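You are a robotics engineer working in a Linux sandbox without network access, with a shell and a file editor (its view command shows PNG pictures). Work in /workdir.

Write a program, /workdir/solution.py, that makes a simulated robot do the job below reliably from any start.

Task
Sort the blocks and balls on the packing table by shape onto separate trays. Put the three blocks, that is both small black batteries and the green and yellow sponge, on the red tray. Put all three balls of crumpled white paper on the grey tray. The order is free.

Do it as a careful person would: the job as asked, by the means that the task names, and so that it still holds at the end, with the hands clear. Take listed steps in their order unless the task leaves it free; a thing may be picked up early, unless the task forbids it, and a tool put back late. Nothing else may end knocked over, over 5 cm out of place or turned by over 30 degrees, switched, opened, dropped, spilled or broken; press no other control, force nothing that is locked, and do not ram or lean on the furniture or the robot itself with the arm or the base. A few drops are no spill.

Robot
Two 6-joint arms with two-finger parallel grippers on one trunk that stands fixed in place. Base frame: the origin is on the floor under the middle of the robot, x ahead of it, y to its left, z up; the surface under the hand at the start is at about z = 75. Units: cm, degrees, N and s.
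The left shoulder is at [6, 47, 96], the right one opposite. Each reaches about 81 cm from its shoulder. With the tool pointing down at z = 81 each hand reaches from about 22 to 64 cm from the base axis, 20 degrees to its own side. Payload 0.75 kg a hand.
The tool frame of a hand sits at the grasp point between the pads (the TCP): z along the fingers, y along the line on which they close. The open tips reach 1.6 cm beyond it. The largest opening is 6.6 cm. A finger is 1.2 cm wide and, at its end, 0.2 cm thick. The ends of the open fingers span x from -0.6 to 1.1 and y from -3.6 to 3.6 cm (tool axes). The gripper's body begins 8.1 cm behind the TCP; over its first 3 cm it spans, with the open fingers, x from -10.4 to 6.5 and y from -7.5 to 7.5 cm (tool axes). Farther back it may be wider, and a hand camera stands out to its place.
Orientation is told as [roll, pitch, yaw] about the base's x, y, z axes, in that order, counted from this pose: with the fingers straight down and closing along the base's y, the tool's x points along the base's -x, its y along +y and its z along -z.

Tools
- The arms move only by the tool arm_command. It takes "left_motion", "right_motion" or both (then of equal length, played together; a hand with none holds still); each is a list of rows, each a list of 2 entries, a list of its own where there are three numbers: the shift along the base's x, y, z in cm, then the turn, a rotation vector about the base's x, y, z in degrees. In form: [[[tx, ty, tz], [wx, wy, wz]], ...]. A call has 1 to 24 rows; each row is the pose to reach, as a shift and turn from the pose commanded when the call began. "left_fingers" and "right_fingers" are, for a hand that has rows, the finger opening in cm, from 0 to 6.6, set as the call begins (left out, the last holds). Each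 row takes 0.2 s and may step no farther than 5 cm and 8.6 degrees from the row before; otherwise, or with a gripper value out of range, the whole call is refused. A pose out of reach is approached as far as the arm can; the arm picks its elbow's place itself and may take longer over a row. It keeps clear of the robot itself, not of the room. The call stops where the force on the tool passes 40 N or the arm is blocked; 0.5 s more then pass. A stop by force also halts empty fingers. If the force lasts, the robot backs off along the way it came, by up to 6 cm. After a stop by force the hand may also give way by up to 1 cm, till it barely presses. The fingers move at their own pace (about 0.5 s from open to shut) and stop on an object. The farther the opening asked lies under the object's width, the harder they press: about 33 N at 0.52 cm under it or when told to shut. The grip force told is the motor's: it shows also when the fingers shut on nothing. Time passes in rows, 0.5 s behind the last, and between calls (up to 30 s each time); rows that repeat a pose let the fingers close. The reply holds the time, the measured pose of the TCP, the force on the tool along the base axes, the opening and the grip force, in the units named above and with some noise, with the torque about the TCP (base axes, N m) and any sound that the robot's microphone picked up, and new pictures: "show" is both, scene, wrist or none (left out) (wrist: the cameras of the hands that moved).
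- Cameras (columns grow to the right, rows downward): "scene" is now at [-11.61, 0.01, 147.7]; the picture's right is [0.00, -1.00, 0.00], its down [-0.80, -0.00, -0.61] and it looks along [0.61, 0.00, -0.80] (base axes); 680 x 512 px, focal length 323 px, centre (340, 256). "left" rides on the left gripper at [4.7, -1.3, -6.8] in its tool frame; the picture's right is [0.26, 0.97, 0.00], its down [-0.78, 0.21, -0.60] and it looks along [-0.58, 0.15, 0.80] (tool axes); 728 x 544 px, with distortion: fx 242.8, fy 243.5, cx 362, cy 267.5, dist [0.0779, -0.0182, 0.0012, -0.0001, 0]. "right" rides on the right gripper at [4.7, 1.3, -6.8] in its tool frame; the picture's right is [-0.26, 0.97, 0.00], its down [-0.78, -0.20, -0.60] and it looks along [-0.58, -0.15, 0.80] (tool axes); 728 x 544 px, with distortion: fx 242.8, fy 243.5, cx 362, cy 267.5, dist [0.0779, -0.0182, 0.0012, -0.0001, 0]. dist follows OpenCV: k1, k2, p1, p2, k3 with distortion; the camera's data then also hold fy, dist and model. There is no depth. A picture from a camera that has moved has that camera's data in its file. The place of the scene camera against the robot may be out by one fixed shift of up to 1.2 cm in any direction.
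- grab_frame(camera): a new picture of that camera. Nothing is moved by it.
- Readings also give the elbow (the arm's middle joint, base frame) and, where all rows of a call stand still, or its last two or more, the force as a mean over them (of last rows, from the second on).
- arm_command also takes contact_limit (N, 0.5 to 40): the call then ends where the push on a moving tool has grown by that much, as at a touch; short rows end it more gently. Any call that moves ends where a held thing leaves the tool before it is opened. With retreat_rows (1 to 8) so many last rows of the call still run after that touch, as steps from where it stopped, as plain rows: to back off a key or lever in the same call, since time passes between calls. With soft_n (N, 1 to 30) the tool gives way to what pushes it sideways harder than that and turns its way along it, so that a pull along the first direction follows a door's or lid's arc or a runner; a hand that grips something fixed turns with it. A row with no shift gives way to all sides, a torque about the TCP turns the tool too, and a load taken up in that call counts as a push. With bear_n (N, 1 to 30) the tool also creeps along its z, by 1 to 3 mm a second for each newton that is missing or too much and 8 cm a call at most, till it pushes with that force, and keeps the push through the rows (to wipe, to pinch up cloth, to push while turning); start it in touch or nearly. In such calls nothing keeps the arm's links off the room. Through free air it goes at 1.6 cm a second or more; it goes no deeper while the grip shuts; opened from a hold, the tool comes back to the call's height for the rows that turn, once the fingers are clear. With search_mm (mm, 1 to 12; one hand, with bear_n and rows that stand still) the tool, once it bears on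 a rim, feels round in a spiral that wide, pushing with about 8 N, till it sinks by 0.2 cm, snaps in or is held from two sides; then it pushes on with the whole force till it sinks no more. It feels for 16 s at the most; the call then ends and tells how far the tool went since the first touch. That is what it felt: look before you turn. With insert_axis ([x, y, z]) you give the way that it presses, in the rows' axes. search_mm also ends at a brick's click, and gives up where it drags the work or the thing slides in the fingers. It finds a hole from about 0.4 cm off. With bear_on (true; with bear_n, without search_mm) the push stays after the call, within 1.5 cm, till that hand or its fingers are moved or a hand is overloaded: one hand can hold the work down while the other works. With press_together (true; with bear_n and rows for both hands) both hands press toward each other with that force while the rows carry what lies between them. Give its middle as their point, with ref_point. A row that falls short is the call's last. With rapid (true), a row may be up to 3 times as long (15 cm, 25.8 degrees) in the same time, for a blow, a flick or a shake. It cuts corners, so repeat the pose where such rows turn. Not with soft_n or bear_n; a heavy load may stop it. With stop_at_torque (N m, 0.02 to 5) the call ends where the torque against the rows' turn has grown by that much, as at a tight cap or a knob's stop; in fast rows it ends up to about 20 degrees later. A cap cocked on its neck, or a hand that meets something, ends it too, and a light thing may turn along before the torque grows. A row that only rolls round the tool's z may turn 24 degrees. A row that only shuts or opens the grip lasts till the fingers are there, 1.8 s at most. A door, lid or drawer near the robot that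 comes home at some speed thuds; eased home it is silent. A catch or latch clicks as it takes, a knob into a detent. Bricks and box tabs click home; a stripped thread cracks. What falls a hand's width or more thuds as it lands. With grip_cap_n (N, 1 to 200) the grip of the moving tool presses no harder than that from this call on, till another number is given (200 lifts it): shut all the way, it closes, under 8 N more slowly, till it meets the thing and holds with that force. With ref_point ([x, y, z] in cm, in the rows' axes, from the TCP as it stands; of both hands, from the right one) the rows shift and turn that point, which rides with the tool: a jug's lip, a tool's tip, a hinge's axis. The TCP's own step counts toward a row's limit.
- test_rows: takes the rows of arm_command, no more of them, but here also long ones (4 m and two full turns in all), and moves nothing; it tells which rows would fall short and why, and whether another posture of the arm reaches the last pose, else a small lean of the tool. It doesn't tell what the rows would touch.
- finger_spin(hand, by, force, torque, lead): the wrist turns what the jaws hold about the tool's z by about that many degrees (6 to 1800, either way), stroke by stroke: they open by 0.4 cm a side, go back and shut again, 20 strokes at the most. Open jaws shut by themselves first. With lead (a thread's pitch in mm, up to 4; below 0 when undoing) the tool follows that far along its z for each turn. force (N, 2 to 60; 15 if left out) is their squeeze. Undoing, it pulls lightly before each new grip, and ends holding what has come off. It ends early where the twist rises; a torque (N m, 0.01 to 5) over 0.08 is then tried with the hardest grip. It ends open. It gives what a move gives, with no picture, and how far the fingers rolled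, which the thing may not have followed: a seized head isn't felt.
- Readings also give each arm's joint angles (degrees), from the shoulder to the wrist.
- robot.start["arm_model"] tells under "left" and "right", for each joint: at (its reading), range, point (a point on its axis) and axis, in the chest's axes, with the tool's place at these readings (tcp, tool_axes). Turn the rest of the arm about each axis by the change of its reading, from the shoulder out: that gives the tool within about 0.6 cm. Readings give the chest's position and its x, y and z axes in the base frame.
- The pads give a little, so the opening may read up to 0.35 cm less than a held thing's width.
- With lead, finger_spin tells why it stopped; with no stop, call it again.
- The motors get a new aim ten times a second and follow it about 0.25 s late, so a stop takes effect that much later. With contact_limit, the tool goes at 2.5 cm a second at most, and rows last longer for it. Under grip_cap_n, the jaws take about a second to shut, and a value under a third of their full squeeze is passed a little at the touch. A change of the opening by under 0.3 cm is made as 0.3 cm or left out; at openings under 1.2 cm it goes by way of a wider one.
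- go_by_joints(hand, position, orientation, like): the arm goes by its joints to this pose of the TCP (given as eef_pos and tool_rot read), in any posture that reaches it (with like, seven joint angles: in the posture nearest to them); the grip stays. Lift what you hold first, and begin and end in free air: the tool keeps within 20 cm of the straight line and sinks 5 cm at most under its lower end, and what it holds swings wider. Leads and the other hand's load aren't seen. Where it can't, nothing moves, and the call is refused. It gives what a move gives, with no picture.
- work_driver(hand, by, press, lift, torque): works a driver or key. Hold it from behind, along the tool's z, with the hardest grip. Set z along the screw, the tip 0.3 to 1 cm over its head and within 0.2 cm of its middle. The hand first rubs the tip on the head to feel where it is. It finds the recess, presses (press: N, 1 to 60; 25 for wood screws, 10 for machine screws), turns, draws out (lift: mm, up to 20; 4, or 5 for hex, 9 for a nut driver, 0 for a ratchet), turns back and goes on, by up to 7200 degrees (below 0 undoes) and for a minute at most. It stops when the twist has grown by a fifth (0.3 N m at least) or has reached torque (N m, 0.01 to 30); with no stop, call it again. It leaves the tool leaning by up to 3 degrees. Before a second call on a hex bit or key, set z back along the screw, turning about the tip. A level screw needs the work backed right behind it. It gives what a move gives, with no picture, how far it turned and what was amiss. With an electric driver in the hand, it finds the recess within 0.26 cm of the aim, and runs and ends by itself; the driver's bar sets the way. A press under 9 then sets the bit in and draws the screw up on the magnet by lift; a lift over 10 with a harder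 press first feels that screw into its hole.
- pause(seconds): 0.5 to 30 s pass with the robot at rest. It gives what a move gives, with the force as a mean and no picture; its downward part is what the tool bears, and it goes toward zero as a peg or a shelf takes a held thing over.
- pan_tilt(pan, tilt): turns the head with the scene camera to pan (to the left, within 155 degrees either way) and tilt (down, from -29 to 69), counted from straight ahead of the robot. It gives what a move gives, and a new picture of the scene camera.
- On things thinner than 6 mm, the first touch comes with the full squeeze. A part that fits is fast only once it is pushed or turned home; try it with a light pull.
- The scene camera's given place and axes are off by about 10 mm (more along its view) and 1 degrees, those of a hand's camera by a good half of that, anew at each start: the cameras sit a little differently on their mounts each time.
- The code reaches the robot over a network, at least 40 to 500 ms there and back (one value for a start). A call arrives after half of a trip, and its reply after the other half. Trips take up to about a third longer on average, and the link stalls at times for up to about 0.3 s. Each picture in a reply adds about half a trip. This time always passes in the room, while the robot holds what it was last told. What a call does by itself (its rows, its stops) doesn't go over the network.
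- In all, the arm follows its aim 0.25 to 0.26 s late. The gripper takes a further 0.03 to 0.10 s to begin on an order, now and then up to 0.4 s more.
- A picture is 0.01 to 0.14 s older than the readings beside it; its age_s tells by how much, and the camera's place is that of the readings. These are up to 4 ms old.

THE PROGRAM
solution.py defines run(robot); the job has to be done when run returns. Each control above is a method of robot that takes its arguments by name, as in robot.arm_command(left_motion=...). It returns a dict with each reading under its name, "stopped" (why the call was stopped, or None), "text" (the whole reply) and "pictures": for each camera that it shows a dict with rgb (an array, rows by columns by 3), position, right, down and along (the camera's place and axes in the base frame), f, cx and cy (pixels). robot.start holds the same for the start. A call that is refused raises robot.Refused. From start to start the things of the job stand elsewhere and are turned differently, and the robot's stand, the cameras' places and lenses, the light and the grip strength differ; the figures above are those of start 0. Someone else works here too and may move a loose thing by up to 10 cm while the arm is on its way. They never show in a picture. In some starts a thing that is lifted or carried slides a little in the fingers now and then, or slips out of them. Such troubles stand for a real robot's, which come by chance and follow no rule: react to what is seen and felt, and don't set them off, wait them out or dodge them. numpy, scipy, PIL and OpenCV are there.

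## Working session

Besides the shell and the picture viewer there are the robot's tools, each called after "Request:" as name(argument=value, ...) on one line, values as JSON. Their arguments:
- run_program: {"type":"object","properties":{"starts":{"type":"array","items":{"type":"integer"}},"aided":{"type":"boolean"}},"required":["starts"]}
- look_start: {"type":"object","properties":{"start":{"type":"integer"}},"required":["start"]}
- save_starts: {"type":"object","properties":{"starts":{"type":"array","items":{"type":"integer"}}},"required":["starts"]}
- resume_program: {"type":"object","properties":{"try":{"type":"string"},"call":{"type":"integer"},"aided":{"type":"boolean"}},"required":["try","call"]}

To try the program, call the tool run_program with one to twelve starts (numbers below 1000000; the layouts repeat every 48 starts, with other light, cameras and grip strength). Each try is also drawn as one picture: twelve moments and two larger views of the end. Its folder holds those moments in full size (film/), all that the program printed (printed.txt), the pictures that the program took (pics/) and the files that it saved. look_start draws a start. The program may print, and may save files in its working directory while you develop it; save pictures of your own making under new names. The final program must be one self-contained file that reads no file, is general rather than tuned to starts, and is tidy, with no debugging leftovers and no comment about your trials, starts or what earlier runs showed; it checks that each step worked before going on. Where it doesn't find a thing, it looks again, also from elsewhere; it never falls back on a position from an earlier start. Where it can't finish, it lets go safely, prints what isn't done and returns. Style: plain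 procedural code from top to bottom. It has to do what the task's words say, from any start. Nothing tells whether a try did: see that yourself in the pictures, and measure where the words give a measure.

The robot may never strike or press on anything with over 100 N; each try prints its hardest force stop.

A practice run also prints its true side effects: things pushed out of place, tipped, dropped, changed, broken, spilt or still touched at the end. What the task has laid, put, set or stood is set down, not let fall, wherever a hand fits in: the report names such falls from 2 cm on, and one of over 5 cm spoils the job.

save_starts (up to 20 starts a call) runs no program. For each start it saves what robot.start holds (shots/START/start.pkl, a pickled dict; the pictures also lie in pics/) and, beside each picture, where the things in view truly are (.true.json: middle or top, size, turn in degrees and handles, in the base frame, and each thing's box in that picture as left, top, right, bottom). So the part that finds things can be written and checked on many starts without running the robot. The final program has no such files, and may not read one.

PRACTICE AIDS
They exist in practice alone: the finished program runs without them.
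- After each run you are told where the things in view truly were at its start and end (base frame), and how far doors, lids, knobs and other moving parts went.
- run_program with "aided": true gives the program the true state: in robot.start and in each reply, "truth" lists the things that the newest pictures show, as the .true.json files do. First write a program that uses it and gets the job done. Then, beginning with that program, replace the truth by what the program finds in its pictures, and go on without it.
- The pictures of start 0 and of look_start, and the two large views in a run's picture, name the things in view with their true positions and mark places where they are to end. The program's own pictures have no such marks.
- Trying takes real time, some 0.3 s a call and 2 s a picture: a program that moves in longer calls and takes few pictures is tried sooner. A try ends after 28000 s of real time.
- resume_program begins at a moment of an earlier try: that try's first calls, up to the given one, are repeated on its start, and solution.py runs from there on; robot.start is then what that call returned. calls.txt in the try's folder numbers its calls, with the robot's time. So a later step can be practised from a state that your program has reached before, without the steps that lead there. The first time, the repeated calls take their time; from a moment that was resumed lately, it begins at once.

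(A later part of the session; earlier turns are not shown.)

```bash
cd /workdir && ls && ls runs | tail -20 && wc -l parts/*.py && cat dev/build.sh
```

```text
__pycache__
dev
old1
old2
old3
old4
parts
pics
runs
shots
solution.py
start0
024_start2
025_start30
026_start2
026_start30
026_start9
027_start53
027_start60
027_start75
028_start27
028_start28
028_start30
028_start33
028_start35
028_start4
029_start15
029_start19
029_start34
029_start37
029_start40
029_start45
   54 parts/0_head.py
   86 parts/a_camera.py
  311 parts/b_see.py
  269 parts/c_plan.py
  455 parts/d_move.py
 1175 total
cd /workdir; cat parts/0_head.py parts/a_camera.py parts/b_see.py parts/c_plan.py parts/d_move.py > dev/sol.py
if [ "$1" = final ]; then cp dev/sol.py solution.py; else sed '/ahead, aside = np.array/r dev/slide_line.txt' dev/sol.py > solution.py; cat dev/wrap.py >> solution.py; fi; python3 -m py_compile solution.py
```

```bash
cd /workdir && cat parts/0_head.py parts/a_camera.py parts/b_see.py
```

```text
"""Sort the blocks onto the red tray and the paper balls onto the grey tray.

Each round looks at the table with the scene camera, plans one transfer, homes in on
the thing with the hand's camera, and sets it down by feel. Units: cm, degrees, N.
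"""
import itertools

import cv2
import numpy as np
from scipy import ndimage
from scipy.optimize import least_squares, minimize
from scipy.spatial.transform import Rotation

# The work. "round" is the radius of a thing's corners, "force" the grip to hold it with.
TABLE = 75.0
TRAYS = {"red": {"size": (34.0, 22.0), "top": 80.0, "round": 0.0},
         "grey": {"size": (24.0, 20.0), "top": 78.0, "round": 0.0}}
TRAY_FLOOR = 0.35
PER_TRAY = 3
KINDS = {"sponge": {"size": (9.0, 6.0), "top": 78.2, "round": 0.5, "tray": "red", "force": 8},
         "sponge on edge": {"size": (9.0, 3.2), "top": 81.3, "round": 0.5, "tray": "red", "force": 8},
         "battery": {"size": (7.0, 4.0), "top": 78.0, "round": 0.0, "tray": "red", "force": 20},
         "long ball": {"size": (9.0, 5.0), "top": 79.0, "round": 2.3, "tray": "grey", "force": 10},
         "ball": {"size": (5.5, 5.2), "top": 79.5, "round": 2.5, "tray": "grey", "force": 10}}

# The robot. Points of the hand are in tool axes, those of a finger from its inner face.
HANDS = {"left": 1, "right": -1}
SHOULDER = np.array([6.0, 47.0, 96.0])
ARM_LENGTH, REACH, EASY_REACH, WRIST = 60.6, 59.0, 56.3, 20.0
DECK_EDGE, DECK_TOP = 18.0, 83.5
OPEN = 6.6
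UP = np.array([0.0, 0.0, 1.0])
DOWN = np.diag([-1.0, 1.0, -1.0])
FINGER_EDGES = (((1.3, 1.29, -0.9), (0.8, 0.19, 1.6), 14),
                ((0.8, 0.0, 1.6), (-0.19, 0.0, 1.6), 5),
                ((-0.19, 0.0, 1.6), (-1.28, 0.3, -1.4), 14))
FINGER = np.vstack([np.linspace(*ends, 4) for ends in (((-0.4, 0.2, 1.6), (-1.0, 1.0, -0.5)), ((-1.2, 1.2, -1.2), (-2.4, 2.0, -4.5)),
                                                       ((0.9, 0.2, 1.6), (1.3, 1.1, -0.5)), ((1.6, 1.4, -1.3), (2.9, 2.1, -4.0)))])
BODY = np.array([(x, y, -6.8) for x in (-2.5, 2.5) for y in (-7.5, 7.5)]
                + [(x, y, z) for x, z in ((5.0, -6.7), (6.5, -7.7), (-10.4, -8.1), (-7.0, -8.1))
                   for y in (-2.0, 2.0)] + [(4.0, 0.0, -9.5)])

# The moves.
GRIP_HEIGHT = 77.5
CARRY_HEIGHT = 86.0
LOOK_BACK = 11.0
END_GRIP, SHALLOW_GRIP, RUN_UP = 2.4, 3.3, 8.0
LEANS = np.arange(-10.0, 40.1, 2.0)
RELAY_COST = 3.0
TOO_COSTLY = 60.0
TRIES = 6
ROUNDS = 30


# ---------------------------------------------------------------- cameras

def camera_of(picture, mount=np.zeros(6)):
    """A picture with its lens and pose. mount corrects the pose: a shift in cm
    and a turn in degrees, both along the camera's own axes."""
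    axes = np.array([picture["right"], picture["down"], picture["along"]], float)
    fx, fy = picture["f"], picture.get("fy", picture["f"])
    return {"rgb": picture["rgb"],
            "lens": np.array([[fx, 0, picture["cx"]], [0, fy, picture["cy"]], [0, 0, 1.0]]),
            "dist": np.array(picture.get("dist", np.zeros(5)), float),
            "at": np.array(picture["position"], float) + mount[:3] @ axes,
            "axes": Rotation.from_rotvec(mount[3:], degrees=True).as_matrix() @ axes}


def project(cam, points):
    """Pixels of points (..., 3); far outside the picture for those out of view."""
    local = (np.asarray(points, float) - cam["at"]) @ cam["axes"].T
    depth = np.maximum(local[..., 2], 1e-3)
    x, y = local[..., 0] / depth, local[..., 1] / depth
    r2 = x * x + y * y
    k1, k2, p1, p2 = cam["dist"][:4]
    gain = 1 + k1 * r2 + k2 * r2 * r2
    bent = np.stack([x * gain + 2 * p1 * x * y + p2 * (r2 + 2 * x * x),
                     y * gain + 2 * p2 * x * y + p1 * (r2 + 2 * y * y)], -1)
    pixels = bent * np.diag(cam["lens"])[:2] + cam["lens"][:2, 2]
    return np.where((r2 < 3.4)[..., None], pixels, -1000.0)


def sample(image, pixels):
    return ndimage.map_coordinates(image, [pixels[..., 1], pixels[..., 0]], order=1, mode="nearest")


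def find_edges(image, pixels, normals, reach):
    """The steepest rise of the image along each normal."""
    steps = np.arange(-reach - 1, reach + 1.01, 0.25)
    profile = sample(image, pixels[:, None] + normals[:, None] * steps[:, None])
    rise = profile[:, 8:] - profile[:, :-8]
    return pixels + normals * steps[4:-4][rise.argmax(1)][:, None]


def finger_outline(cam, tcp, axes, opening=OPEN):
    """Pixels and outward normals along the outline of the fingers' ends."""
    pixels, normals = [], []
    for side in (1, -1):
        for start, end, count in FINGER_EDGES:
            line = np.linspace(start, end, count + 2)[1:-1] + [0, opening / 2, 0]
            seen = project(cam, tcp + (line * [1, side, 1]) @ axes.T)
            along = np.gradient(seen, axis=0)
            along /= np.linalg.norm(along, axis=1, keepdims=True) + 1e-9
            pixels.append(seen)
            normals.append(-side * np.c_[along[:, 1], -along[:, 0]])
    return np.vstack(pixels), np.vstack(normals)


def fit_mount(picture, tcp, axes, brightness):
    """How a hand's camera really sits on the hand, from the dark fingers in its pictures."""
    def outline(mount):
        return finger_outline(camera_of(picture, mount), tcp, axes)

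    def contrast(mount):
        pixels, normals = outline(mount)
        step = sample(brightness, pixels + 5 * normals) - sample(brightness, pixels - 5 * normals)
        return np.clip(step, -1, 0.6).sum()

    across = np.arange(-1.8, 1.81, 0.15)
    mount = max((np.array([x, y, z, 0, 0, 0]) for x in across for y in across
                 for z in (-1.2, -0.6, 0, 0.6, 1.2)), key=contrast)
    for reach in (10, 6, 3):
        pixels, normals = outline(mount)
        edges = find_edges(brightness, pixels, normals, reach)
        mount = least_squares(lambda m: np.r_[((outline(m)[0] - edges) * normals).sum(1), m],
                              mount, loss="cauchy", f_scale=0.8).x
    return mount


def finger_mask(cam, tcp, axes, opening):
    """The pixels that the fingers, and the hand behind them, may cover."""
    height, width = cam["rgb"].shape[:2]
    mask = np.zeros((height, width), np.uint8)
    outlines = sorted(np.split(finger_outline(cam, tcp, axes, opening)[0], 2), key=lambda line: line[:, 0].mean())
    for outline, side in zip(outlines, (0, width)):
        foot = outline[-1] + 4 * (outline[-1] - outline[-8])
        polygon = np.vstack([outline, foot, (side, height + 200), (side, outline[0, 1] - 25)])
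        cv2.fillPoly(mask, [polygon.round().astype(np.int32)], 1)
    return morph(mask, cv2.MORPH_DILATE, disc(3))


# ---------------------------------------------------------------- seeing

def heading(yaw):
    """Unit vectors along and across a yaw (or an array of them)."""
    cos, sin = np.cos(np.radians(yaw)), np.sin(np.radians(yaw))
    return np.stack([cos, sin], -1), np.stack([-sin, cos], -1)


def make_box(at, yaw, size, top):
    """Trays, things and obstacles are all boxes that stand on the table."""
    return {"at": np.array(at, float), "yaw": yaw, "size": size, "top": top, "round": 0.0}


def box_distance(points, box):
    """Signed distance of points (..., 2) from a box's outline."""
    offset = points - box["at"]
    along, across = (np.abs(offset[..., 0] * axis[..., 0] + offset[..., 1] * axis[..., 1]) - size / 2 + box["round"]
                     for axis, size in zip(heading(box["yaw"]), box["size"]))
    outside = np.hypot(np.maximum(along, 0), np.maximum(across, 0))
    return outside + np.minimum(np.maximum(along, across), 0) - box["round"]


def box_corners(middle, yaw, size, heights):
    along, across = heading(yaw)
    return np.array([[*(middle + i * size[0] / 2 * along + j * size[1] / 2 * across), z]
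                     for i in (-1, 1) for j in (-1, 1) for z in heights])


def grid(x0, x1, y0, y1, cell):
    return np.stack(np.meshgrid(np.arange(x0, x1, cell), np.arange(y0, y1, cell), indexing="ij"), -1)


def at_height(xy, z):
    return np.concatenate([xy, np.full(np.shape(xy)[:-1] + (1,), z)], -1)


def disc(radius):
    return cv2.getStructuringElement(cv2.MORPH_ELLIPSE, (2 * int(round(radius)) + 1,) * 2)


def morph(mask, operation, kernel):
    return cv2.morphologyEx(mask.astype(np.uint8), operation, kernel) > 0


def top_view(cam, image, cells, z):
    """The image as it falls on the cells at height z; zero where they are out of view."""
    pixels = project(cam, at_height(cells, z)).astype(np.float32)
    return cv2.remap(image.astype(np.float32), pixels, None, cv2.INTER_LINEAR)


def add_colours(cam, blur, clear=None):
    """Adds to a camera its clear pixels and three log-colour planes, counted from the wood of
    the table so that light and colour cast drop out: warm (red against blue), green and light."""
    rgb = cv2.GaussianBlur(cam["rgb"].astype(np.float32), (0, 0), blur) + 0.7
    red, green, blue = np.log(rgb).transpose(2, 0, 1)
    colours = np.dstack([red - blue, green - (red + blue) / 2, np.log(rgb.mean(2))])
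    cam["clear"] = np.ones(red.shape, bool) if clear is None else clear
    table = grid(22, 62, -55, 45, 0.5)
    seen = top_view(cam, colours, table, TABLE)[top_view(cam, cam["clear"], table, TABLE) > 0.99]
    wood = seen[(seen[:, 0] > 0.25) & (np.abs(seen[:, 1] - 0.1) < 0.14)]
    cam["colours"] = colours - (np.median(wood, 0) if len(wood) > 30 else [0.56, 0.11, 4.4])
    return cam


def cell_size(cells):
    return cells[1, 0, 0] - cells[0, 0, 0]


def on_level(cam, points, level):
    """Where the camera's rays through the points meet a level."""
    return cam["at"][:2] + (points[:, :2] - cam["at"][:2]) * (cam["at"][2] - level) / (cam["at"][2] - points[:, 2:])


def cover(cam, cells, level, points):
    """How far each cell of a top view lies within the outline of a convex body, from 0 to 1."""
    corners = (on_level(cam, points, level) - cells[0, 0])[:, ::-1] / cell_size(cells)
    hull = cv2.convexHull(np.clip(corners * 16, -1e6, 1e6).astype(np.int32))
    return cv2.fillConvexPoly(np.zeros(cells.shape[:2], np.uint8), hull, 255, cv2.LINE_AA, 4) / np.float32(255)


def body_of(thing):
    """Points of a tray's or thing's body, or of its upper layer if it has one, and of its upper face."""
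    at, yaw, top = thing["at"], thing["yaw"], thing["top"]
    if thing["round"] < 2:
        return [box_corners(at, yaw, thing["size"], z) for z in ([top - thing.get("layer", top - TABLE), top], [top])]
    turn, rise = np.meshgrid(np.radians(np.arange(0, 360, 20)), np.radians([-25, 0, 25, 50, 75]))
    ring = np.c_[(np.cos(turn) * np.cos(rise)).ravel(), (np.sin(turn) * np.cos(rise)).ravel()]
    points = np.c_[at + (ring * thing["size"] / 2) @ np.array(heading(yaw)),
                   TABLE + (top - TABLE) * (1 + np.sin(rise).ravel()) / 2]
    return points, points


def fit_body(cam, cells, level, thing, own, ground, stiffness, walls, afloat=False):
    """Shifts and turns a tray or thing, and if afloat also lifts it, until it covers the cells of its own colour and
    none of the ground. Cells that are neither may hide it. walls tells how much these two count on its walls,
    which may mirror the ground. Returns it with the areas that speak for and against it."""
    cell, lever = cell_size(cells), np.radians(thing["size"][0] / 2)
    masks = [cv2.GaussianBlur(mask.astype(np.float32), (0, 0), 0.3 / cell) * cell ** 2 for mask in (own, ground)]

    def changed(change):
        return {**thing, "at": thing["at"] + change[:2], "yaw": thing["yaw"] + change[2] / lever,
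                "top": thing["top"] + change[3:].sum()}

    def areas(change):
        body, face = (cover(cam, cells, level, points) for points in body_of(changed(change)))
        return [share * np.vdot(mask, body) + (1 - share) * np.vdot(mask, face) for mask, share in zip(masks, walls)]

    def misfit(change):
        covered, clash = areas(change)
        return clash - covered + stiffness * np.linalg.norm(change)

    change = np.zeros(3 + afloat)
    for reach in (2.0, -0.6):
        simplex = change + reach * np.eye(len(change) + 1, len(change), -1)
        change = minimize(misfit, change, method="Nelder-Mead",
                          options={"initial_simplex": simplex, "xatol": 0.02, "fatol": 0.02}).x
    covered, clash = areas(change)
    return {**changed(change), "covered": covered, "clash": clash + masks[0].sum() - covered}


def tray_colour(colours, name):
    warm, green, light = np.moveaxis(colours, -1, 0)
    if name == "red":
        return (green < -0.23) & (warm > -0.1) & (light > -2.5)
    return (warm < -0.42) & (warm > -0.8) & (np.abs(green + 0.08) < 0.08) & (light > -0.9)


def wood_colour(colours):
    warm, green, light = np.moveaxis(colours, -1, 0)
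    return (warm > -0.22) & (np.abs(green) < 0.12) & (light > -1.2)


def scourer_colour(colours):
    """Green against red tells the sponge's top from the wood, in gloss and shadow too."""
    warm, green, _ = np.moveaxis(colours, -1, 0)
    return (green - warm / 2 > 0.26) & (green > -0.025)


def fit_sponge(cam, sponge, near):
    """Follows the sponge from where it was last seen, mainly by its part near a place. Its apparent size tells
    its height against the hand."""
    (x, y), level = sponge["at"], sponge["top"]
    cells = grid(x - 9, x + 9, y - 9, y + 9, 0.06)
    colours = top_view(cam, cam["colours"], cells, level)
    weight = (top_view(cam, cam["clear"], cells, level) > 0.99) * np.where(colours[..., 2] > -2.8, 1, 0.4)
    weight /= 1 + (np.linalg.norm(cells - near, axis=-1) / 6) ** 4
    own = scourer_colour(colours)
    return fit_body(cam, cells, level, {**sponge, "layer": 0.8}, own * weight, ~own * weight, 0.02, (1, 1), afloat=True)


def fit_tray(cam, tray, near, radius):
    """Fits a tray to what a camera shows of it, mainly within a radius of a place."""
    (x, y), level = tray["at"], tray["top"]
    cells = grid(x - 28, x + 26, y - 22, y + 22, 0.2)
    colours = top_view(cam, cam["colours"], cells, level)
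    clear = top_view(cam, cam["clear"], cells, level) > 0.99
    weight = clear / (1 + (np.linalg.norm(cells - near, axis=-1) / radius) ** 4)
    own, ground = tray_colour(colours, tray["name"]) & clear, wood_colour(colours)
    depth = -box_distance(cells, tray)
    if tray["name"] == "red":
        ground |= tray_colour(colours, "grey") & (depth < 3) & (colours[..., 2] < 0.4)
    else:
        if (own & (depth > 3)).any():
            own &= colours[..., 2] < np.median(colours[own & (depth > 3), 2]) + 0.25
        own = morph(own, cv2.MORPH_OPEN, disc(2))
        ground |= (np.abs(colours[..., 1] + 0.03) > 0.2) & (colours[..., 2] > -1.2) & (depth < 3)
    return fit_body(cam, cells, level, tray, own * weight, ground * weight, 0.3, (0.7, 0.7))


def find_trays(cam):
    """Both trays, or None. Each is the patch of its colour and size that stands out best from what
    lies around it; the grey one is sought beside the red one, away from the grey scale."""
    cell, trays = 0.5, {}
    cells = grid(15, 105, -65, 65, cell)
    for name, tray in TRAYS.items():
        mask = tray_colour(top_view(cam, cam["colours"], cells, tray["top"]), name).astype(float)
        size = np.array(tray["size"]) / cell
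        inside, around = (ndimage.uniform_filter(mask, window.astype(int)) for window in (size, size + 8))
        score = inside * size.prod() * 2.5 - around * (size + 8).prod() * 1.5
        if trays:
            score[np.linalg.norm(cells - trays["red"]["at"], axis=-1) > 38] = -np.inf
        best = np.unravel_index(score.argmax(), score.shape)
        if inside[best] < 0.5:
            return None
        trays[name] = fit_tray(cam, {"name": name, "at": cells[best], "yaw": 0.0, **tray},
                               cells[best] - [tray["size"][0] / 2, 0], 18.0)
    return trays


def separate(mask, cell):
    """The blobs of a mask, with those that touch at a waist taken apart."""
    labels, count = ndimage.label(mask)
    for label in range(1, count + 1):
        blob = labels == label
        if blob.sum() * cell ** 2 < 6:
            continue
        depth = ndimage.distance_transform_edt(blob) * cell
        for waist in (0.8, 1.1, 1.4, 1.7, 2.0, 2.3):
            cores, number = ndimage.label(depth > waist)
            deep = [i for i in range(1, number + 1) if depth[cores == i].max() > max(waist + 0.3, 1.5)]
            if len(deep) > 1:
                nearest = np.argmin([ndimage.distance_transform_edt(cores != i) for i in deep], 0)
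                yield from (blob & (nearest == i) for i in range(len(deep)))
                break
        else:
            yield blob


def measure(points):
    """Middle, yaw, length and width of a set of points, taken across its narrowest way."""
    hull = cv2.convexHull(points.astype(np.float32))[:, 0].astype(float)
    yaws = np.arange(-90, 90, 0.5)
    yaw = yaws[np.ptp(hull @ heading(yaws)[1].T, axis=0).argmin()]
    axes = np.array(heading(yaw))
    local = hull @ axes.T
    return (local.max(0) + local.min(0)) / 2 @ axes, yaw, *np.ptp(local, axis=0)


def identify(cam, cells, level, blob, colours, ground, kinds, known):
    """Which of the kinds a blob of the top view shows, and where it lies; None if it has no thing's size.
    Shape and colour decide, and so does what is known to lie there, as far as that was sure."""
    cell = cell_size(cells)
    middle, yaw, length, width = measure(cells[blob])
    area = blob.sum() * cell ** 2
    least, longest = (20, 20) if "sponge" in kinds else (10, 14)
    if not (least < area < 100 and length < longest and 2 < width < 11):
        return None
    crop = tuple(slice(max(int(i.min() - 4 / cell), 0), int(i.max() + 4 / cell)) for i in np.nonzero(blob))
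    cells, blob, colours, ground = cells[crop], blob[crop], colours[crop], ground[crop]
    core = morph(blob, cv2.MORPH_ERODE, disc(0.4 / cell))
    around = morph(blob, cv2.MORPH_DILATE, disc(3 / cell)) & ~morph(blob, cv2.MORPH_DILATE, disc(1 / cell)) & ground
    _, green, light = np.median(colours[core], 0)
    hints = {"battery": -200 * (green + 0.085) - 6 * (light - (np.median(colours[around, 2]) if around.any() else 0)),
             "sponge": 20 * max(scourer_colour(colours[blob]).mean() - 0.35, 0)}
    # Gloss on the wood beside a plain thing is pale too, but less so.
    own = blob if "sponge" in kinds else blob * np.clip(-5 * colours[..., 0] - 1.15, 0, 1)
    fits, scores = [], np.zeros(len(kinds))
    for i, kind in enumerate(kinds):
        olds = [old for old in known if old["kind"] == kind and np.linalg.norm(old["at"] - middle) < 3.5]
        guesses = [{"kind": kind, "at": middle, "yaw": guess, **KINDS[kind]} for guess in [yaw] + [old["yaw"] for old in olds]]
        fits.append(min((fit_body(cam, cells, level, guess, own, ground, 0.1, (1, 0)) for guess in guesses),
                        key=lambda fit: fit["clash"]))
        scores[i] = hints.get(kind, 0) - 16.5 * fits[i]["clash"] / area + sum(old["sure"] for old in olds)
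    ranked = np.sort(np.r_[scores, scores.max() - 4])
    best = fits[scores.argmax()]
    body = cover(cam, cells, level, body_of(best)[0])
    return {**best, "sure": ranked[-1] - ranked[-2], "shown": (body * (blob | ground)).sum() / max(body.sum(), 1)}


def find_things(cam, cells, trays, known=()):
    """The things that a camera shows within the cells."""
    cell, level = cell_size(cells), 78.0
    colours = top_view(cam, cam["colours"], cells, level)
    warm, green, light = np.moveaxis(colours, -1, 0)
    clear = top_view(cam, cam["clear"], cells, level) > 0.99
    for box in robot_boxes():
        if box["top"] < cam["at"][2] - 2:
            clear &= cover(cam, cells, level, body_of(box)[0]) == 0
    spongy = clear & (green > 0.13) & (light > -1.6)
    plain = clear & (warm < -0.25) & ~spongy
    # The grey tray, and whatever else is plain and wider than any thing, is furniture.
    # Things on it or beside it stand out by their brightness.
    grey = trays["grey"]
    furniture = ndimage.distance_transform_edt(ndimage.binary_fill_holes(plain)) * cell > 4.3
    furniture = (ndimage.distance_transform_edt(~furniture) * cell < 5.3) & furniture.any()
    furniture |= cover(cam, cells, level, box_corners(grey["at"], grey["yaw"], np.add(grey["size"], 2), [TABLE, level])) > 0
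    shade = np.clip(128 + 40 * np.where(clear, light, 0), 0, 255).astype(np.uint8)
    base = np.maximum(cv2.medianBlur(shade, 2 * int(8 / cell) + 1), ndimage.grey_opening(shade, int(7 / cell)))
    contrast = (shade - base.astype(float)) / 40
    plain &= ~furniture | (contrast > 0.18) | (contrast < -1.2)
    things = []
    for mask, kinds, prior in ((spongy, ["sponge", "sponge on edge"], ()), (plain, ["battery", "long ball", "ball"], known)):
        solid = ndimage.binary_fill_holes(morph(mask, cv2.MORPH_CLOSE, disc(0.25 / cell)))
        for blob in separate(morph(solid, cv2.MORPH_OPEN, disc(0.7 / cell)), cell):
            place = cells[blob].mean(0)
            distinct = tray_under(place, trays) and (mask is spongy or np.percentile(np.abs(contrast[blob]), 80) > 0.38)
            shadow = np.median(warm[blob]) > 0.35
            if in_work_area(place, trays) and not shadow and (furniture[blob].mean() < 0.6 or distinct):
                ground = clear & ~solid & (bool(distinct) | ~(furniture & (warm < -0.25)))
                things.append(identify(cam, cells, level, blob, colours, ground, kinds, prior))
    return [thing for thing in things if thing]


def tray_under(xy, trays):
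    """The name of the tray that a place lies in, or None."""
    return next((name for name, tray in trays.items() if box_distance(xy, tray) < -1.5), None)


def in_work_area(xy, trays):
    """Whether a place is in a tray or on the free table before the trays and the stock beside them."""
    fronts = [tray["at"][0] - tray["size"][0] / 2 for tray in trays.values()]
    front = fronts[1] if xy[1] > trays["grey"]["at"][1] - 10 else max(fronts)
    return (DECK_EDGE < xy[0] < front + 0.5 and abs(xy[1]) < 58) or tray_under(xy, trays) is not None


def find_overhangs(cam, tray):
    """Boxes round whatever reaches over the tray's rim from outside."""
    cell, z = 0.4, tray["top"] + 0.8
    x, y = tray["at"]
    cells = grid(x - 24, x + 24, y - 22, y + 22, cell)
    warm, _, light = np.moveaxis(top_view(cam, cam["colours"], cells, z), -1, 0)
    depth = -box_distance(cells, tray)
    labels, count = ndimage.label(morph((warm < -0.2) & (light > 0.55) & (depth > -4), cv2.MORPH_OPEN, disc(1)))
    boxes = []
    for blob in (labels == i for i in range(1, count + 1)):
        if depth[blob].max() > 0.8 and depth[blob].min() < -3 and blob.sum() * cell ** 2 > 40:
            middle, yaw, length, width = measure(cells[blob])
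            boxes.append(make_box(middle, yaw, (length, width), z + 0.2))
    return boxes
```

```bash
cd /workdir && cat parts/c_plan.py
```

```text
# ---------------------------------------------------------------- planning
# The tool's turn is [yaw, lean, roll]. Leaning, the fingers point out along the yaw;
# rolling, the left finger rises. All functions here also take arrays of poses.

def wrap(angle, period=360.0):
    return (angle + period / 2) % period - period / 2


def make_turn(yaw, lean, roll=0.0):
    return np.stack(np.broadcast_arrays(yaw, lean, roll), -1).astype(float)


def tool_axes(turn):
    """The tool's axes as the columns of a matrix."""
    along, across = (at_height(axis, 0.0) for axis in heading(turn[..., 0]))
    lean, roll = np.radians(turn[..., 1:2]), np.radians(turn[..., 2:3])
    across, up = np.cos(roll) * across + np.sin(roll) * UP, np.cos(roll) * UP - np.sin(roll) * across
    fingers = np.sin(lean) * along - np.cos(lean) * up
    return np.stack([np.cross(across, fingers), across, fingers], -1)


def backed_off(tcp, turn, distance):
    return tcp - distance * tool_axes(turn)[..., 2]


def bearing(hand, xy):
    """The yaw in which a place lies from a hand's shoulder."""
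    offset = np.asarray(xy)[..., :2] - SHOULDER[:2] * [1, HANDS[hand]]
    return np.degrees(np.arctan2(offset[..., 1], offset[..., 0]))


def strain(hand, tcp, turn):
    """The cost of a pose to the arm, infinite near its joints' limits. A stretched arm costs, as the
    friction in its elbow then reads as a force large enough to stop it."""
    fingers = tool_axes(turn)[..., 2]
    wrist = tcp - WRIST * fingers
    offset = wrist - SHOULDER * [1, HANDS[hand], 1]
    span = np.linalg.norm(offset, axis=-1)
    slope = (np.arcsin(offset[..., 2] / span) - np.arccos(np.minimum(span / ARM_LENGTH, 1)))[..., None]
    forearm = np.cos(slope) * at_height(heading(bearing(hand, wrist))[0], 0.0) + np.sin(slope) * UP
    bend = np.degrees(np.arccos(np.clip((forearm * fingers).sum(-1), -1, 1)))
    twist = wrap(turn[..., 0] - bearing(hand, wrist))
    fits = (span < REACH) & (span > 16) & (bend > 18) & (bend < 118) & (np.abs(twist) < 150)
    return np.where(fits, (np.maximum(span - EASY_REACH, 0) / 1.5) ** 2, np.inf)


def clearance(points, boxes):
    """The least distance of a set of points (..., n, 3) from the boxes."""
    least = 10.0
    for box in boxes:
        aside, above = box_distance(points[..., :2], box), points[..., 2] - box["top"]
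        gap = np.hypot(np.maximum(aside, 0), np.maximum(above, 0)) + np.minimum(np.maximum(aside, above), 0)
        least = np.minimum(least, gap.min(-1))
    return least


def gap_between(first, second):
    """The gap between two boxes on the table, below zero where they overlap."""
    offset = second["at"] - first["at"]
    direct = offset / (np.linalg.norm(offset, axis=-1, keepdims=True) + 1e-9)

    def extent(box, way):
        return box["round"] + sum(np.abs((way * axis).sum(-1)) * (size / 2 - box["round"])
                                  for axis, size in zip(heading(box["yaw"]), box["size"]))

    return np.max([np.abs((offset * way).sum(-1)) - extent(first, way) - extent(second, way)
                   for way in (direct, *heading(first["yaw"]), *heading(second["yaw"]))], 0)


def crowding(gap, wanted):
    """The cost of having less room than wanted."""
    return 4 * np.maximum(wanted - gap, 0) ** 2 + 12 * np.maximum(0.5 - gap, 0)


def finger_points(opening):
    return np.vstack([(FINGER + [0, opening / 2, 0]) * [1, side, 1] for side in (1, -1)])


def placed(points, tcp, turn):
    return tcp[..., None, :] + points @ np.swapaxes(tool_axes(turn), -1, -2)


def narrow_opening(kind):
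    return min(OPEN, KINDS[kind]["size"][1] + 1.5)


def robot_boxes():
    """The robot's deck and the bases of its arms."""
    bases = [make_box(SHOULDER[:2] * [1, side], 0.0, (17, 17), 100.0) for side in HANDS.values()]
    return bases + [make_box([DECK_EDGE - 20, 0], 0.0, (40, 200), DECK_TOP)]


def fixed_boxes(trays):
    """The trays' walls, and the stock that stands beside the trays."""
    boxes = []
    for tray in trays.values():
        (length, width), (along, across) = tray["size"], heading(tray["yaw"])
        for side in (1, -1):
            boxes.append(make_box(tray["at"] + side * along * (length / 2 - 0.2), tray["yaw"], (0.4, width), tray["top"]))
            boxes.append(make_box(tray["at"] + side * across * (width / 2 - 0.2), tray["yaw"], (length, 0.4), tray["top"]))
    front, right = trays["red"]["at"] - np.divide(trays["red"]["size"], 2)
    return boxes + [make_box([front + 25, right - 21], 0.0, (40, 40), 81.0)]


def short_of(xy, yaw, offset):
    return xy - offset * heading(yaw)[0]


def grip_point(xy, turn, offset):
    """Where the TCP goes to grip a thing, with the lower fingertip just clear of the table."""
    pads = at_height(short_of(xy, turn[..., 0], offset), GRIP_HEIGHT - 0.6)
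    return backed_off(pads, turn, 0.6 + np.abs(turn[..., 2:]) / 32)


def grip_cost(hand, offset, kind, xy, turn, boxes):
    """The cost of getting the fingers round a thing and lifting it. With an offset, they slide in from its end."""
    tcp = grip_point(xy, turn, offset)
    path = [backed_off(tcp, turn, back) for back in (0, LOOK_BACK / 3, LOOK_BACK)]
    if offset:
        path += [grip_point(xy, turn, np.sign(offset) * share * RUN_UP) for share in (0.65, 1)]
    fingers, body = (np.min([clearance(placed(points, place, turn), boxes) for place in path], 0)
                     for points in (finger_points(narrow_opening(kind)), BODY))
    path.append(at_height(tcp[..., :2], CARRY_HEIGHT))
    return crowding(fingers, 1.1) + crowding(body, 1.5) + np.max([strain(hand, place, turn) for place in path], 0)


def grip_options(hand, offset, thing, boxes):
    """For each lean, the best turn to grip a thing with and its cost. A roll lifts a finger
    clear of what stands beside the thing. A way that failed there before costs more."""
    kind = thing["kind"]
    yaws = thing["yaw"] + np.arange(0, 360, 15 if kind == "ball" else 180)
    rolls = (0,) if kind == "sponge" else (-20, -10, 0, 10, 20)
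    turn = make_turn(*np.meshgrid(yaws, LEANS, rolls)).reshape(len(LEANS), -1, 3)
    yaw, lean, roll = np.moveaxis(turn, -1, 0)
    cost = (lean / 22) ** 2 + (roll / 11) ** 2 + 0.6 * (wrap(yaw - bearing(hand, thing["at"])) / 120) ** 2
    cost += 0.15 * np.sin(np.radians(yaw - thing["yaw"])) ** 2
    cost += (offset < 0) * (1.5 + (np.maximum(lean, 0) / 8) ** 2)
    for tried_hand, tried_turn, extra in thing["tried"]:
        cost += (tried_hand == hand) * extra * np.exp(-((wrap(turn - tried_turn) / [40, 20, 10]) ** 2).sum(-1))
    cost += grip_cost(hand, offset, kind, thing["at"], turn, boxes)
    return cost.min(1), turn[np.arange(len(LEANS)), cost.argmin(1)]


def put_options(hand, offset, kind, spots, yaws, boxes, room):
    """The ways to set a thing down on the spots, each with the lean that suits it best.
    Returns places, turns and costs."""
    xy, yaw = np.repeat(spots, len(yaws), 0), np.tile(np.array(yaws, float), len(spots))
    gap = np.min([gap_between({**KINDS[kind], "at": xy, "yaw": yaw}, box) for box in boxes], 0)
    xy, yaw, gap = xy[gap > 0.4], yaw[gap > 0.4], gap[gap > 0.4]
    leans = LEANS[LEANS >= 0]
    cost = strain(hand, at_height(short_of(xy, yaw, offset), CARRY_HEIGHT)[:, None], make_turn(yaw[:, None], leans))
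    cost += (leans / 22) ** 2 + (leans / 34) ** 8
    turn, cost = make_turn(yaw, leans[cost.argmin(1)]), cost.min(1)
    xy, turn, gap, cost = (a[np.isfinite(cost)] for a in (xy, turn, gap, cost))
    tcp = at_height(short_of(xy, turn[:, 0], offset), GRIP_HEIGHT + TRAY_FLOOR)
    cost += 0.6 * crowding(gap, room) + (wrap(turn[:, 0] - bearing(hand, xy)) / (22 if kind == "sponge" else 160)) ** 2
    cost += 0.6 * crowding(clearance(placed(finger_points(narrow_opening(kind)), tcp, turn), boxes), 1.2)
    cost += crowding(clearance(placed(BODY, tcp, turn), boxes), 1.3)
    return xy, turn, cost


def tray_options(hand, offset, thing, view):
    """The ways to set a thing down in its tray."""
    tray = view["trays"][thing["tray"]]
    length, width = tray["size"]
    local = grid(-length / 2 + 3, 6, -width / 2 + 3, width / 2 - 2.9, 0.7).reshape(-1, 2)
    boxes = view["fixed"] + view["done"] + [other for other in view["todo"] if tray_under(other["at"], view["trays"])]
    return put_options(hand, offset, thing["kind"], tray["at"] + local @ np.array(heading(tray["yaw"])),
                       tray["yaw"] - HANDS[hand] * np.arange(-15, 91, 15), boxes, 2.4)


def match_leans(kind, costs, put_lean):
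    """A thing comes down tilted by the change of the lean. For each put, the cheapest grip."""
    tilt = np.abs(put_lean[:, None] - LEANS)
    scale, most = (40, 40) if kind == "ball" else (11, 16)
    cost = np.where(tilt <= most, costs + (tilt / scale) ** 2, np.inf)
    return cost.min(1), cost.argmin(1)


def obstacles(view, thing, shift=0.0):
    """What stands round a thing, shifted as the thing's own place has been corrected, and the robot."""
    others = view["fixed"] + [other for other in view["todo"] + view["done"] if other is not thing]
    return [{**box, "at": box["at"] + shift} for box in others] + robot_boxes()


def transfers(thing, offsets, view):
    """The cheapest ways for a thing into its tray, about one for each spot. Where "via" is set,
    the thing has to be laid out first, by that hand and with that offset."""
    kind, boxes = thing["kind"], obstacles(view, thing)
    grips = {grasp: grip_options(*grasp, thing, boxes) for grasp in itertools.product(HANDS, offsets)}
    via = min(grips, key=lambda grasp: grips[grasp][0].min())
    best = {}
    for (hand, offset), (costs, turns) in grips.items():
        xy, turn, cost = tray_options(hand, offset, thing, view)
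        direct, index = match_leans(kind, costs, turn[:, 1])
        relayed = match_leans(kind, (LEANS / 22) ** 2, turn[:, 1])[0] + grips[via][0].min()
        relayed += RELAY_COST * (1 + 3 * thing["relayed"] + 3 * (offset < 0) + (kind == "sponge"))
        total = cost + np.minimum(direct, relayed)
        for i in np.argsort(total)[:np.sum(total < TOO_COSTLY)]:
            best.setdefault((hand, offset, *np.round(xy[i] / 1.4), round(turn[i, 0] / 30)),
                            {"thing": thing, "hand": hand, "offset": offset, "cost": total[i], "floor": TRAY_FLOOR,
                             "via": via if relayed[i] < direct[i] else None, "delay": total[i] - cost[i],
                             "grip": turns[index[i]], "put": (xy[i], turn[i])})
    return sorted(best.values(), key=lambda way: way["cost"])[:260]


def hindrance(first, second):
    """For each pair of ways, the cost of how near the first's thing and fingers come to the second's, if that is there."""
    (xy, turn), (other_xy, other_turn) = (map(np.array, zip(*(way["put"] for way in ways))) for ways in (first, second))
    kind, other = first[0]["thing"]["kind"], second[0]["thing"]
    gap = gap_between({**KINDS[kind], "at": xy[:, None], "yaw": turn[:, :1]}, {**other, "at": other_xy, "yaw": other_turn[:, 0]})
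    tcp = at_height(short_of(xy, turn[:, 0], np.array([[way["offset"]] for way in first])), GRIP_HEIGHT)
    fingers = placed(finger_points(narrow_opening(kind)), tcp, turn)
    room = clearance(fingers[:, None], [{**other, "at": other_xy[:, None], "yaw": other_turn[:, :1]}])
    return 0.6 * crowding(gap, 2.2) + 0.6 * crowding(room, 1.2) + TOO_COSTLY * (gap < 0.4)


def share_tray(options):
    """One way for each thing, such that all of them fit the tray together at the least cost.
    A way's "delay" grows with the trouble that taking it first would make."""
    count = len(options)
    total = np.zeros([1] * count, np.float32)
    for i, ways in enumerate(options):
        costs = np.array([way["cost"] for way in ways], np.float32)
        total = total + np.expand_dims(costs, [k for k in range(count) if k != i])
    for i, j in itertools.combinations(range(count), 2):
        pair = np.minimum(hindrance(options[i], options[j]), hindrance(options[j], options[i]).T).astype(np.float32)
        total += np.expand_dims(pair, [k for k in range(count) if k not in (i, j)])
    chosen = [ways[i] for ways, i in zip(options, np.unravel_index(total.argmin(), total.shape))]
    for way, other in itertools.permutations(chosen, 2):
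        way["delay"] += (hindrance([other], [way]) - hindrance([way], [other])).item()
    return chosen


def relay(way, boxes):
    """A transfer that lays the thing on free table, lined up for the hand that takes it on."""
    thing, (giver, offset), taker = way["thing"], way["via"], way["hand"]
    spots = grid(28, 43, -24, 25, 1.5).reshape(-1, 2)
    xy, turn, cost = put_options(giver, offset, thing["kind"], spots, np.arange(-180, 180, 15), boxes, 3.5)
    costs, turns = grip_options(giver, offset, thing, boxes)
    direct, index = match_leans(thing["kind"], costs, turn[:, 1])
    askew = wrap(turn[:, 0] - bearing(taker, xy), 180)
    next_turn = make_turn(bearing(taker, xy) + askew, max(way["put"][1][1] - 4, 0.0))
    cost += direct + (askew / 30) ** 2
    cost += sum(grip_cost(taker, way["offset"], thing["kind"], xy + [shift, 0], next_turn, boxes) for shift in (-1, 1))
    if not (cost < TOO_COSTLY).any():
        return None
    i = cost.argmin()
    return {"thing": thing, "hand": giver, "offset": offset, "cost": cost[i], "floor": 0.0, "via": way["via"],
            "grip": turns[index[i]], "put": (xy[i], turn[i])}


def plan(view):
    """The next transfer, or None. Things that gave trouble come last. The sponge is taken
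    by an end while that can be done, all else by its middle."""
    chosen = []
    for name in view["trays"]:
        options = []
        for thing in [thing for thing in view["todo"] if thing["tray"] == name][:PER_TRAY]:
            by_end = thing["kind"] == "sponge" and len(thing["tried"]) < TRIES - 2
            options.append(by_end and transfers(thing, (END_GRIP, -END_GRIP), view) or transfers(thing, (0,), view))
        if any(options):
            chosen += share_tray([ways for ways in options if ways])
    for way in sorted(chosen, key=lambda way: (len(way["thing"]["tried"]), way["delay"])):
        way = relay(way, obstacles(view, way["thing"])) if way["via"] else way
        if way:
            return way
    return None
```

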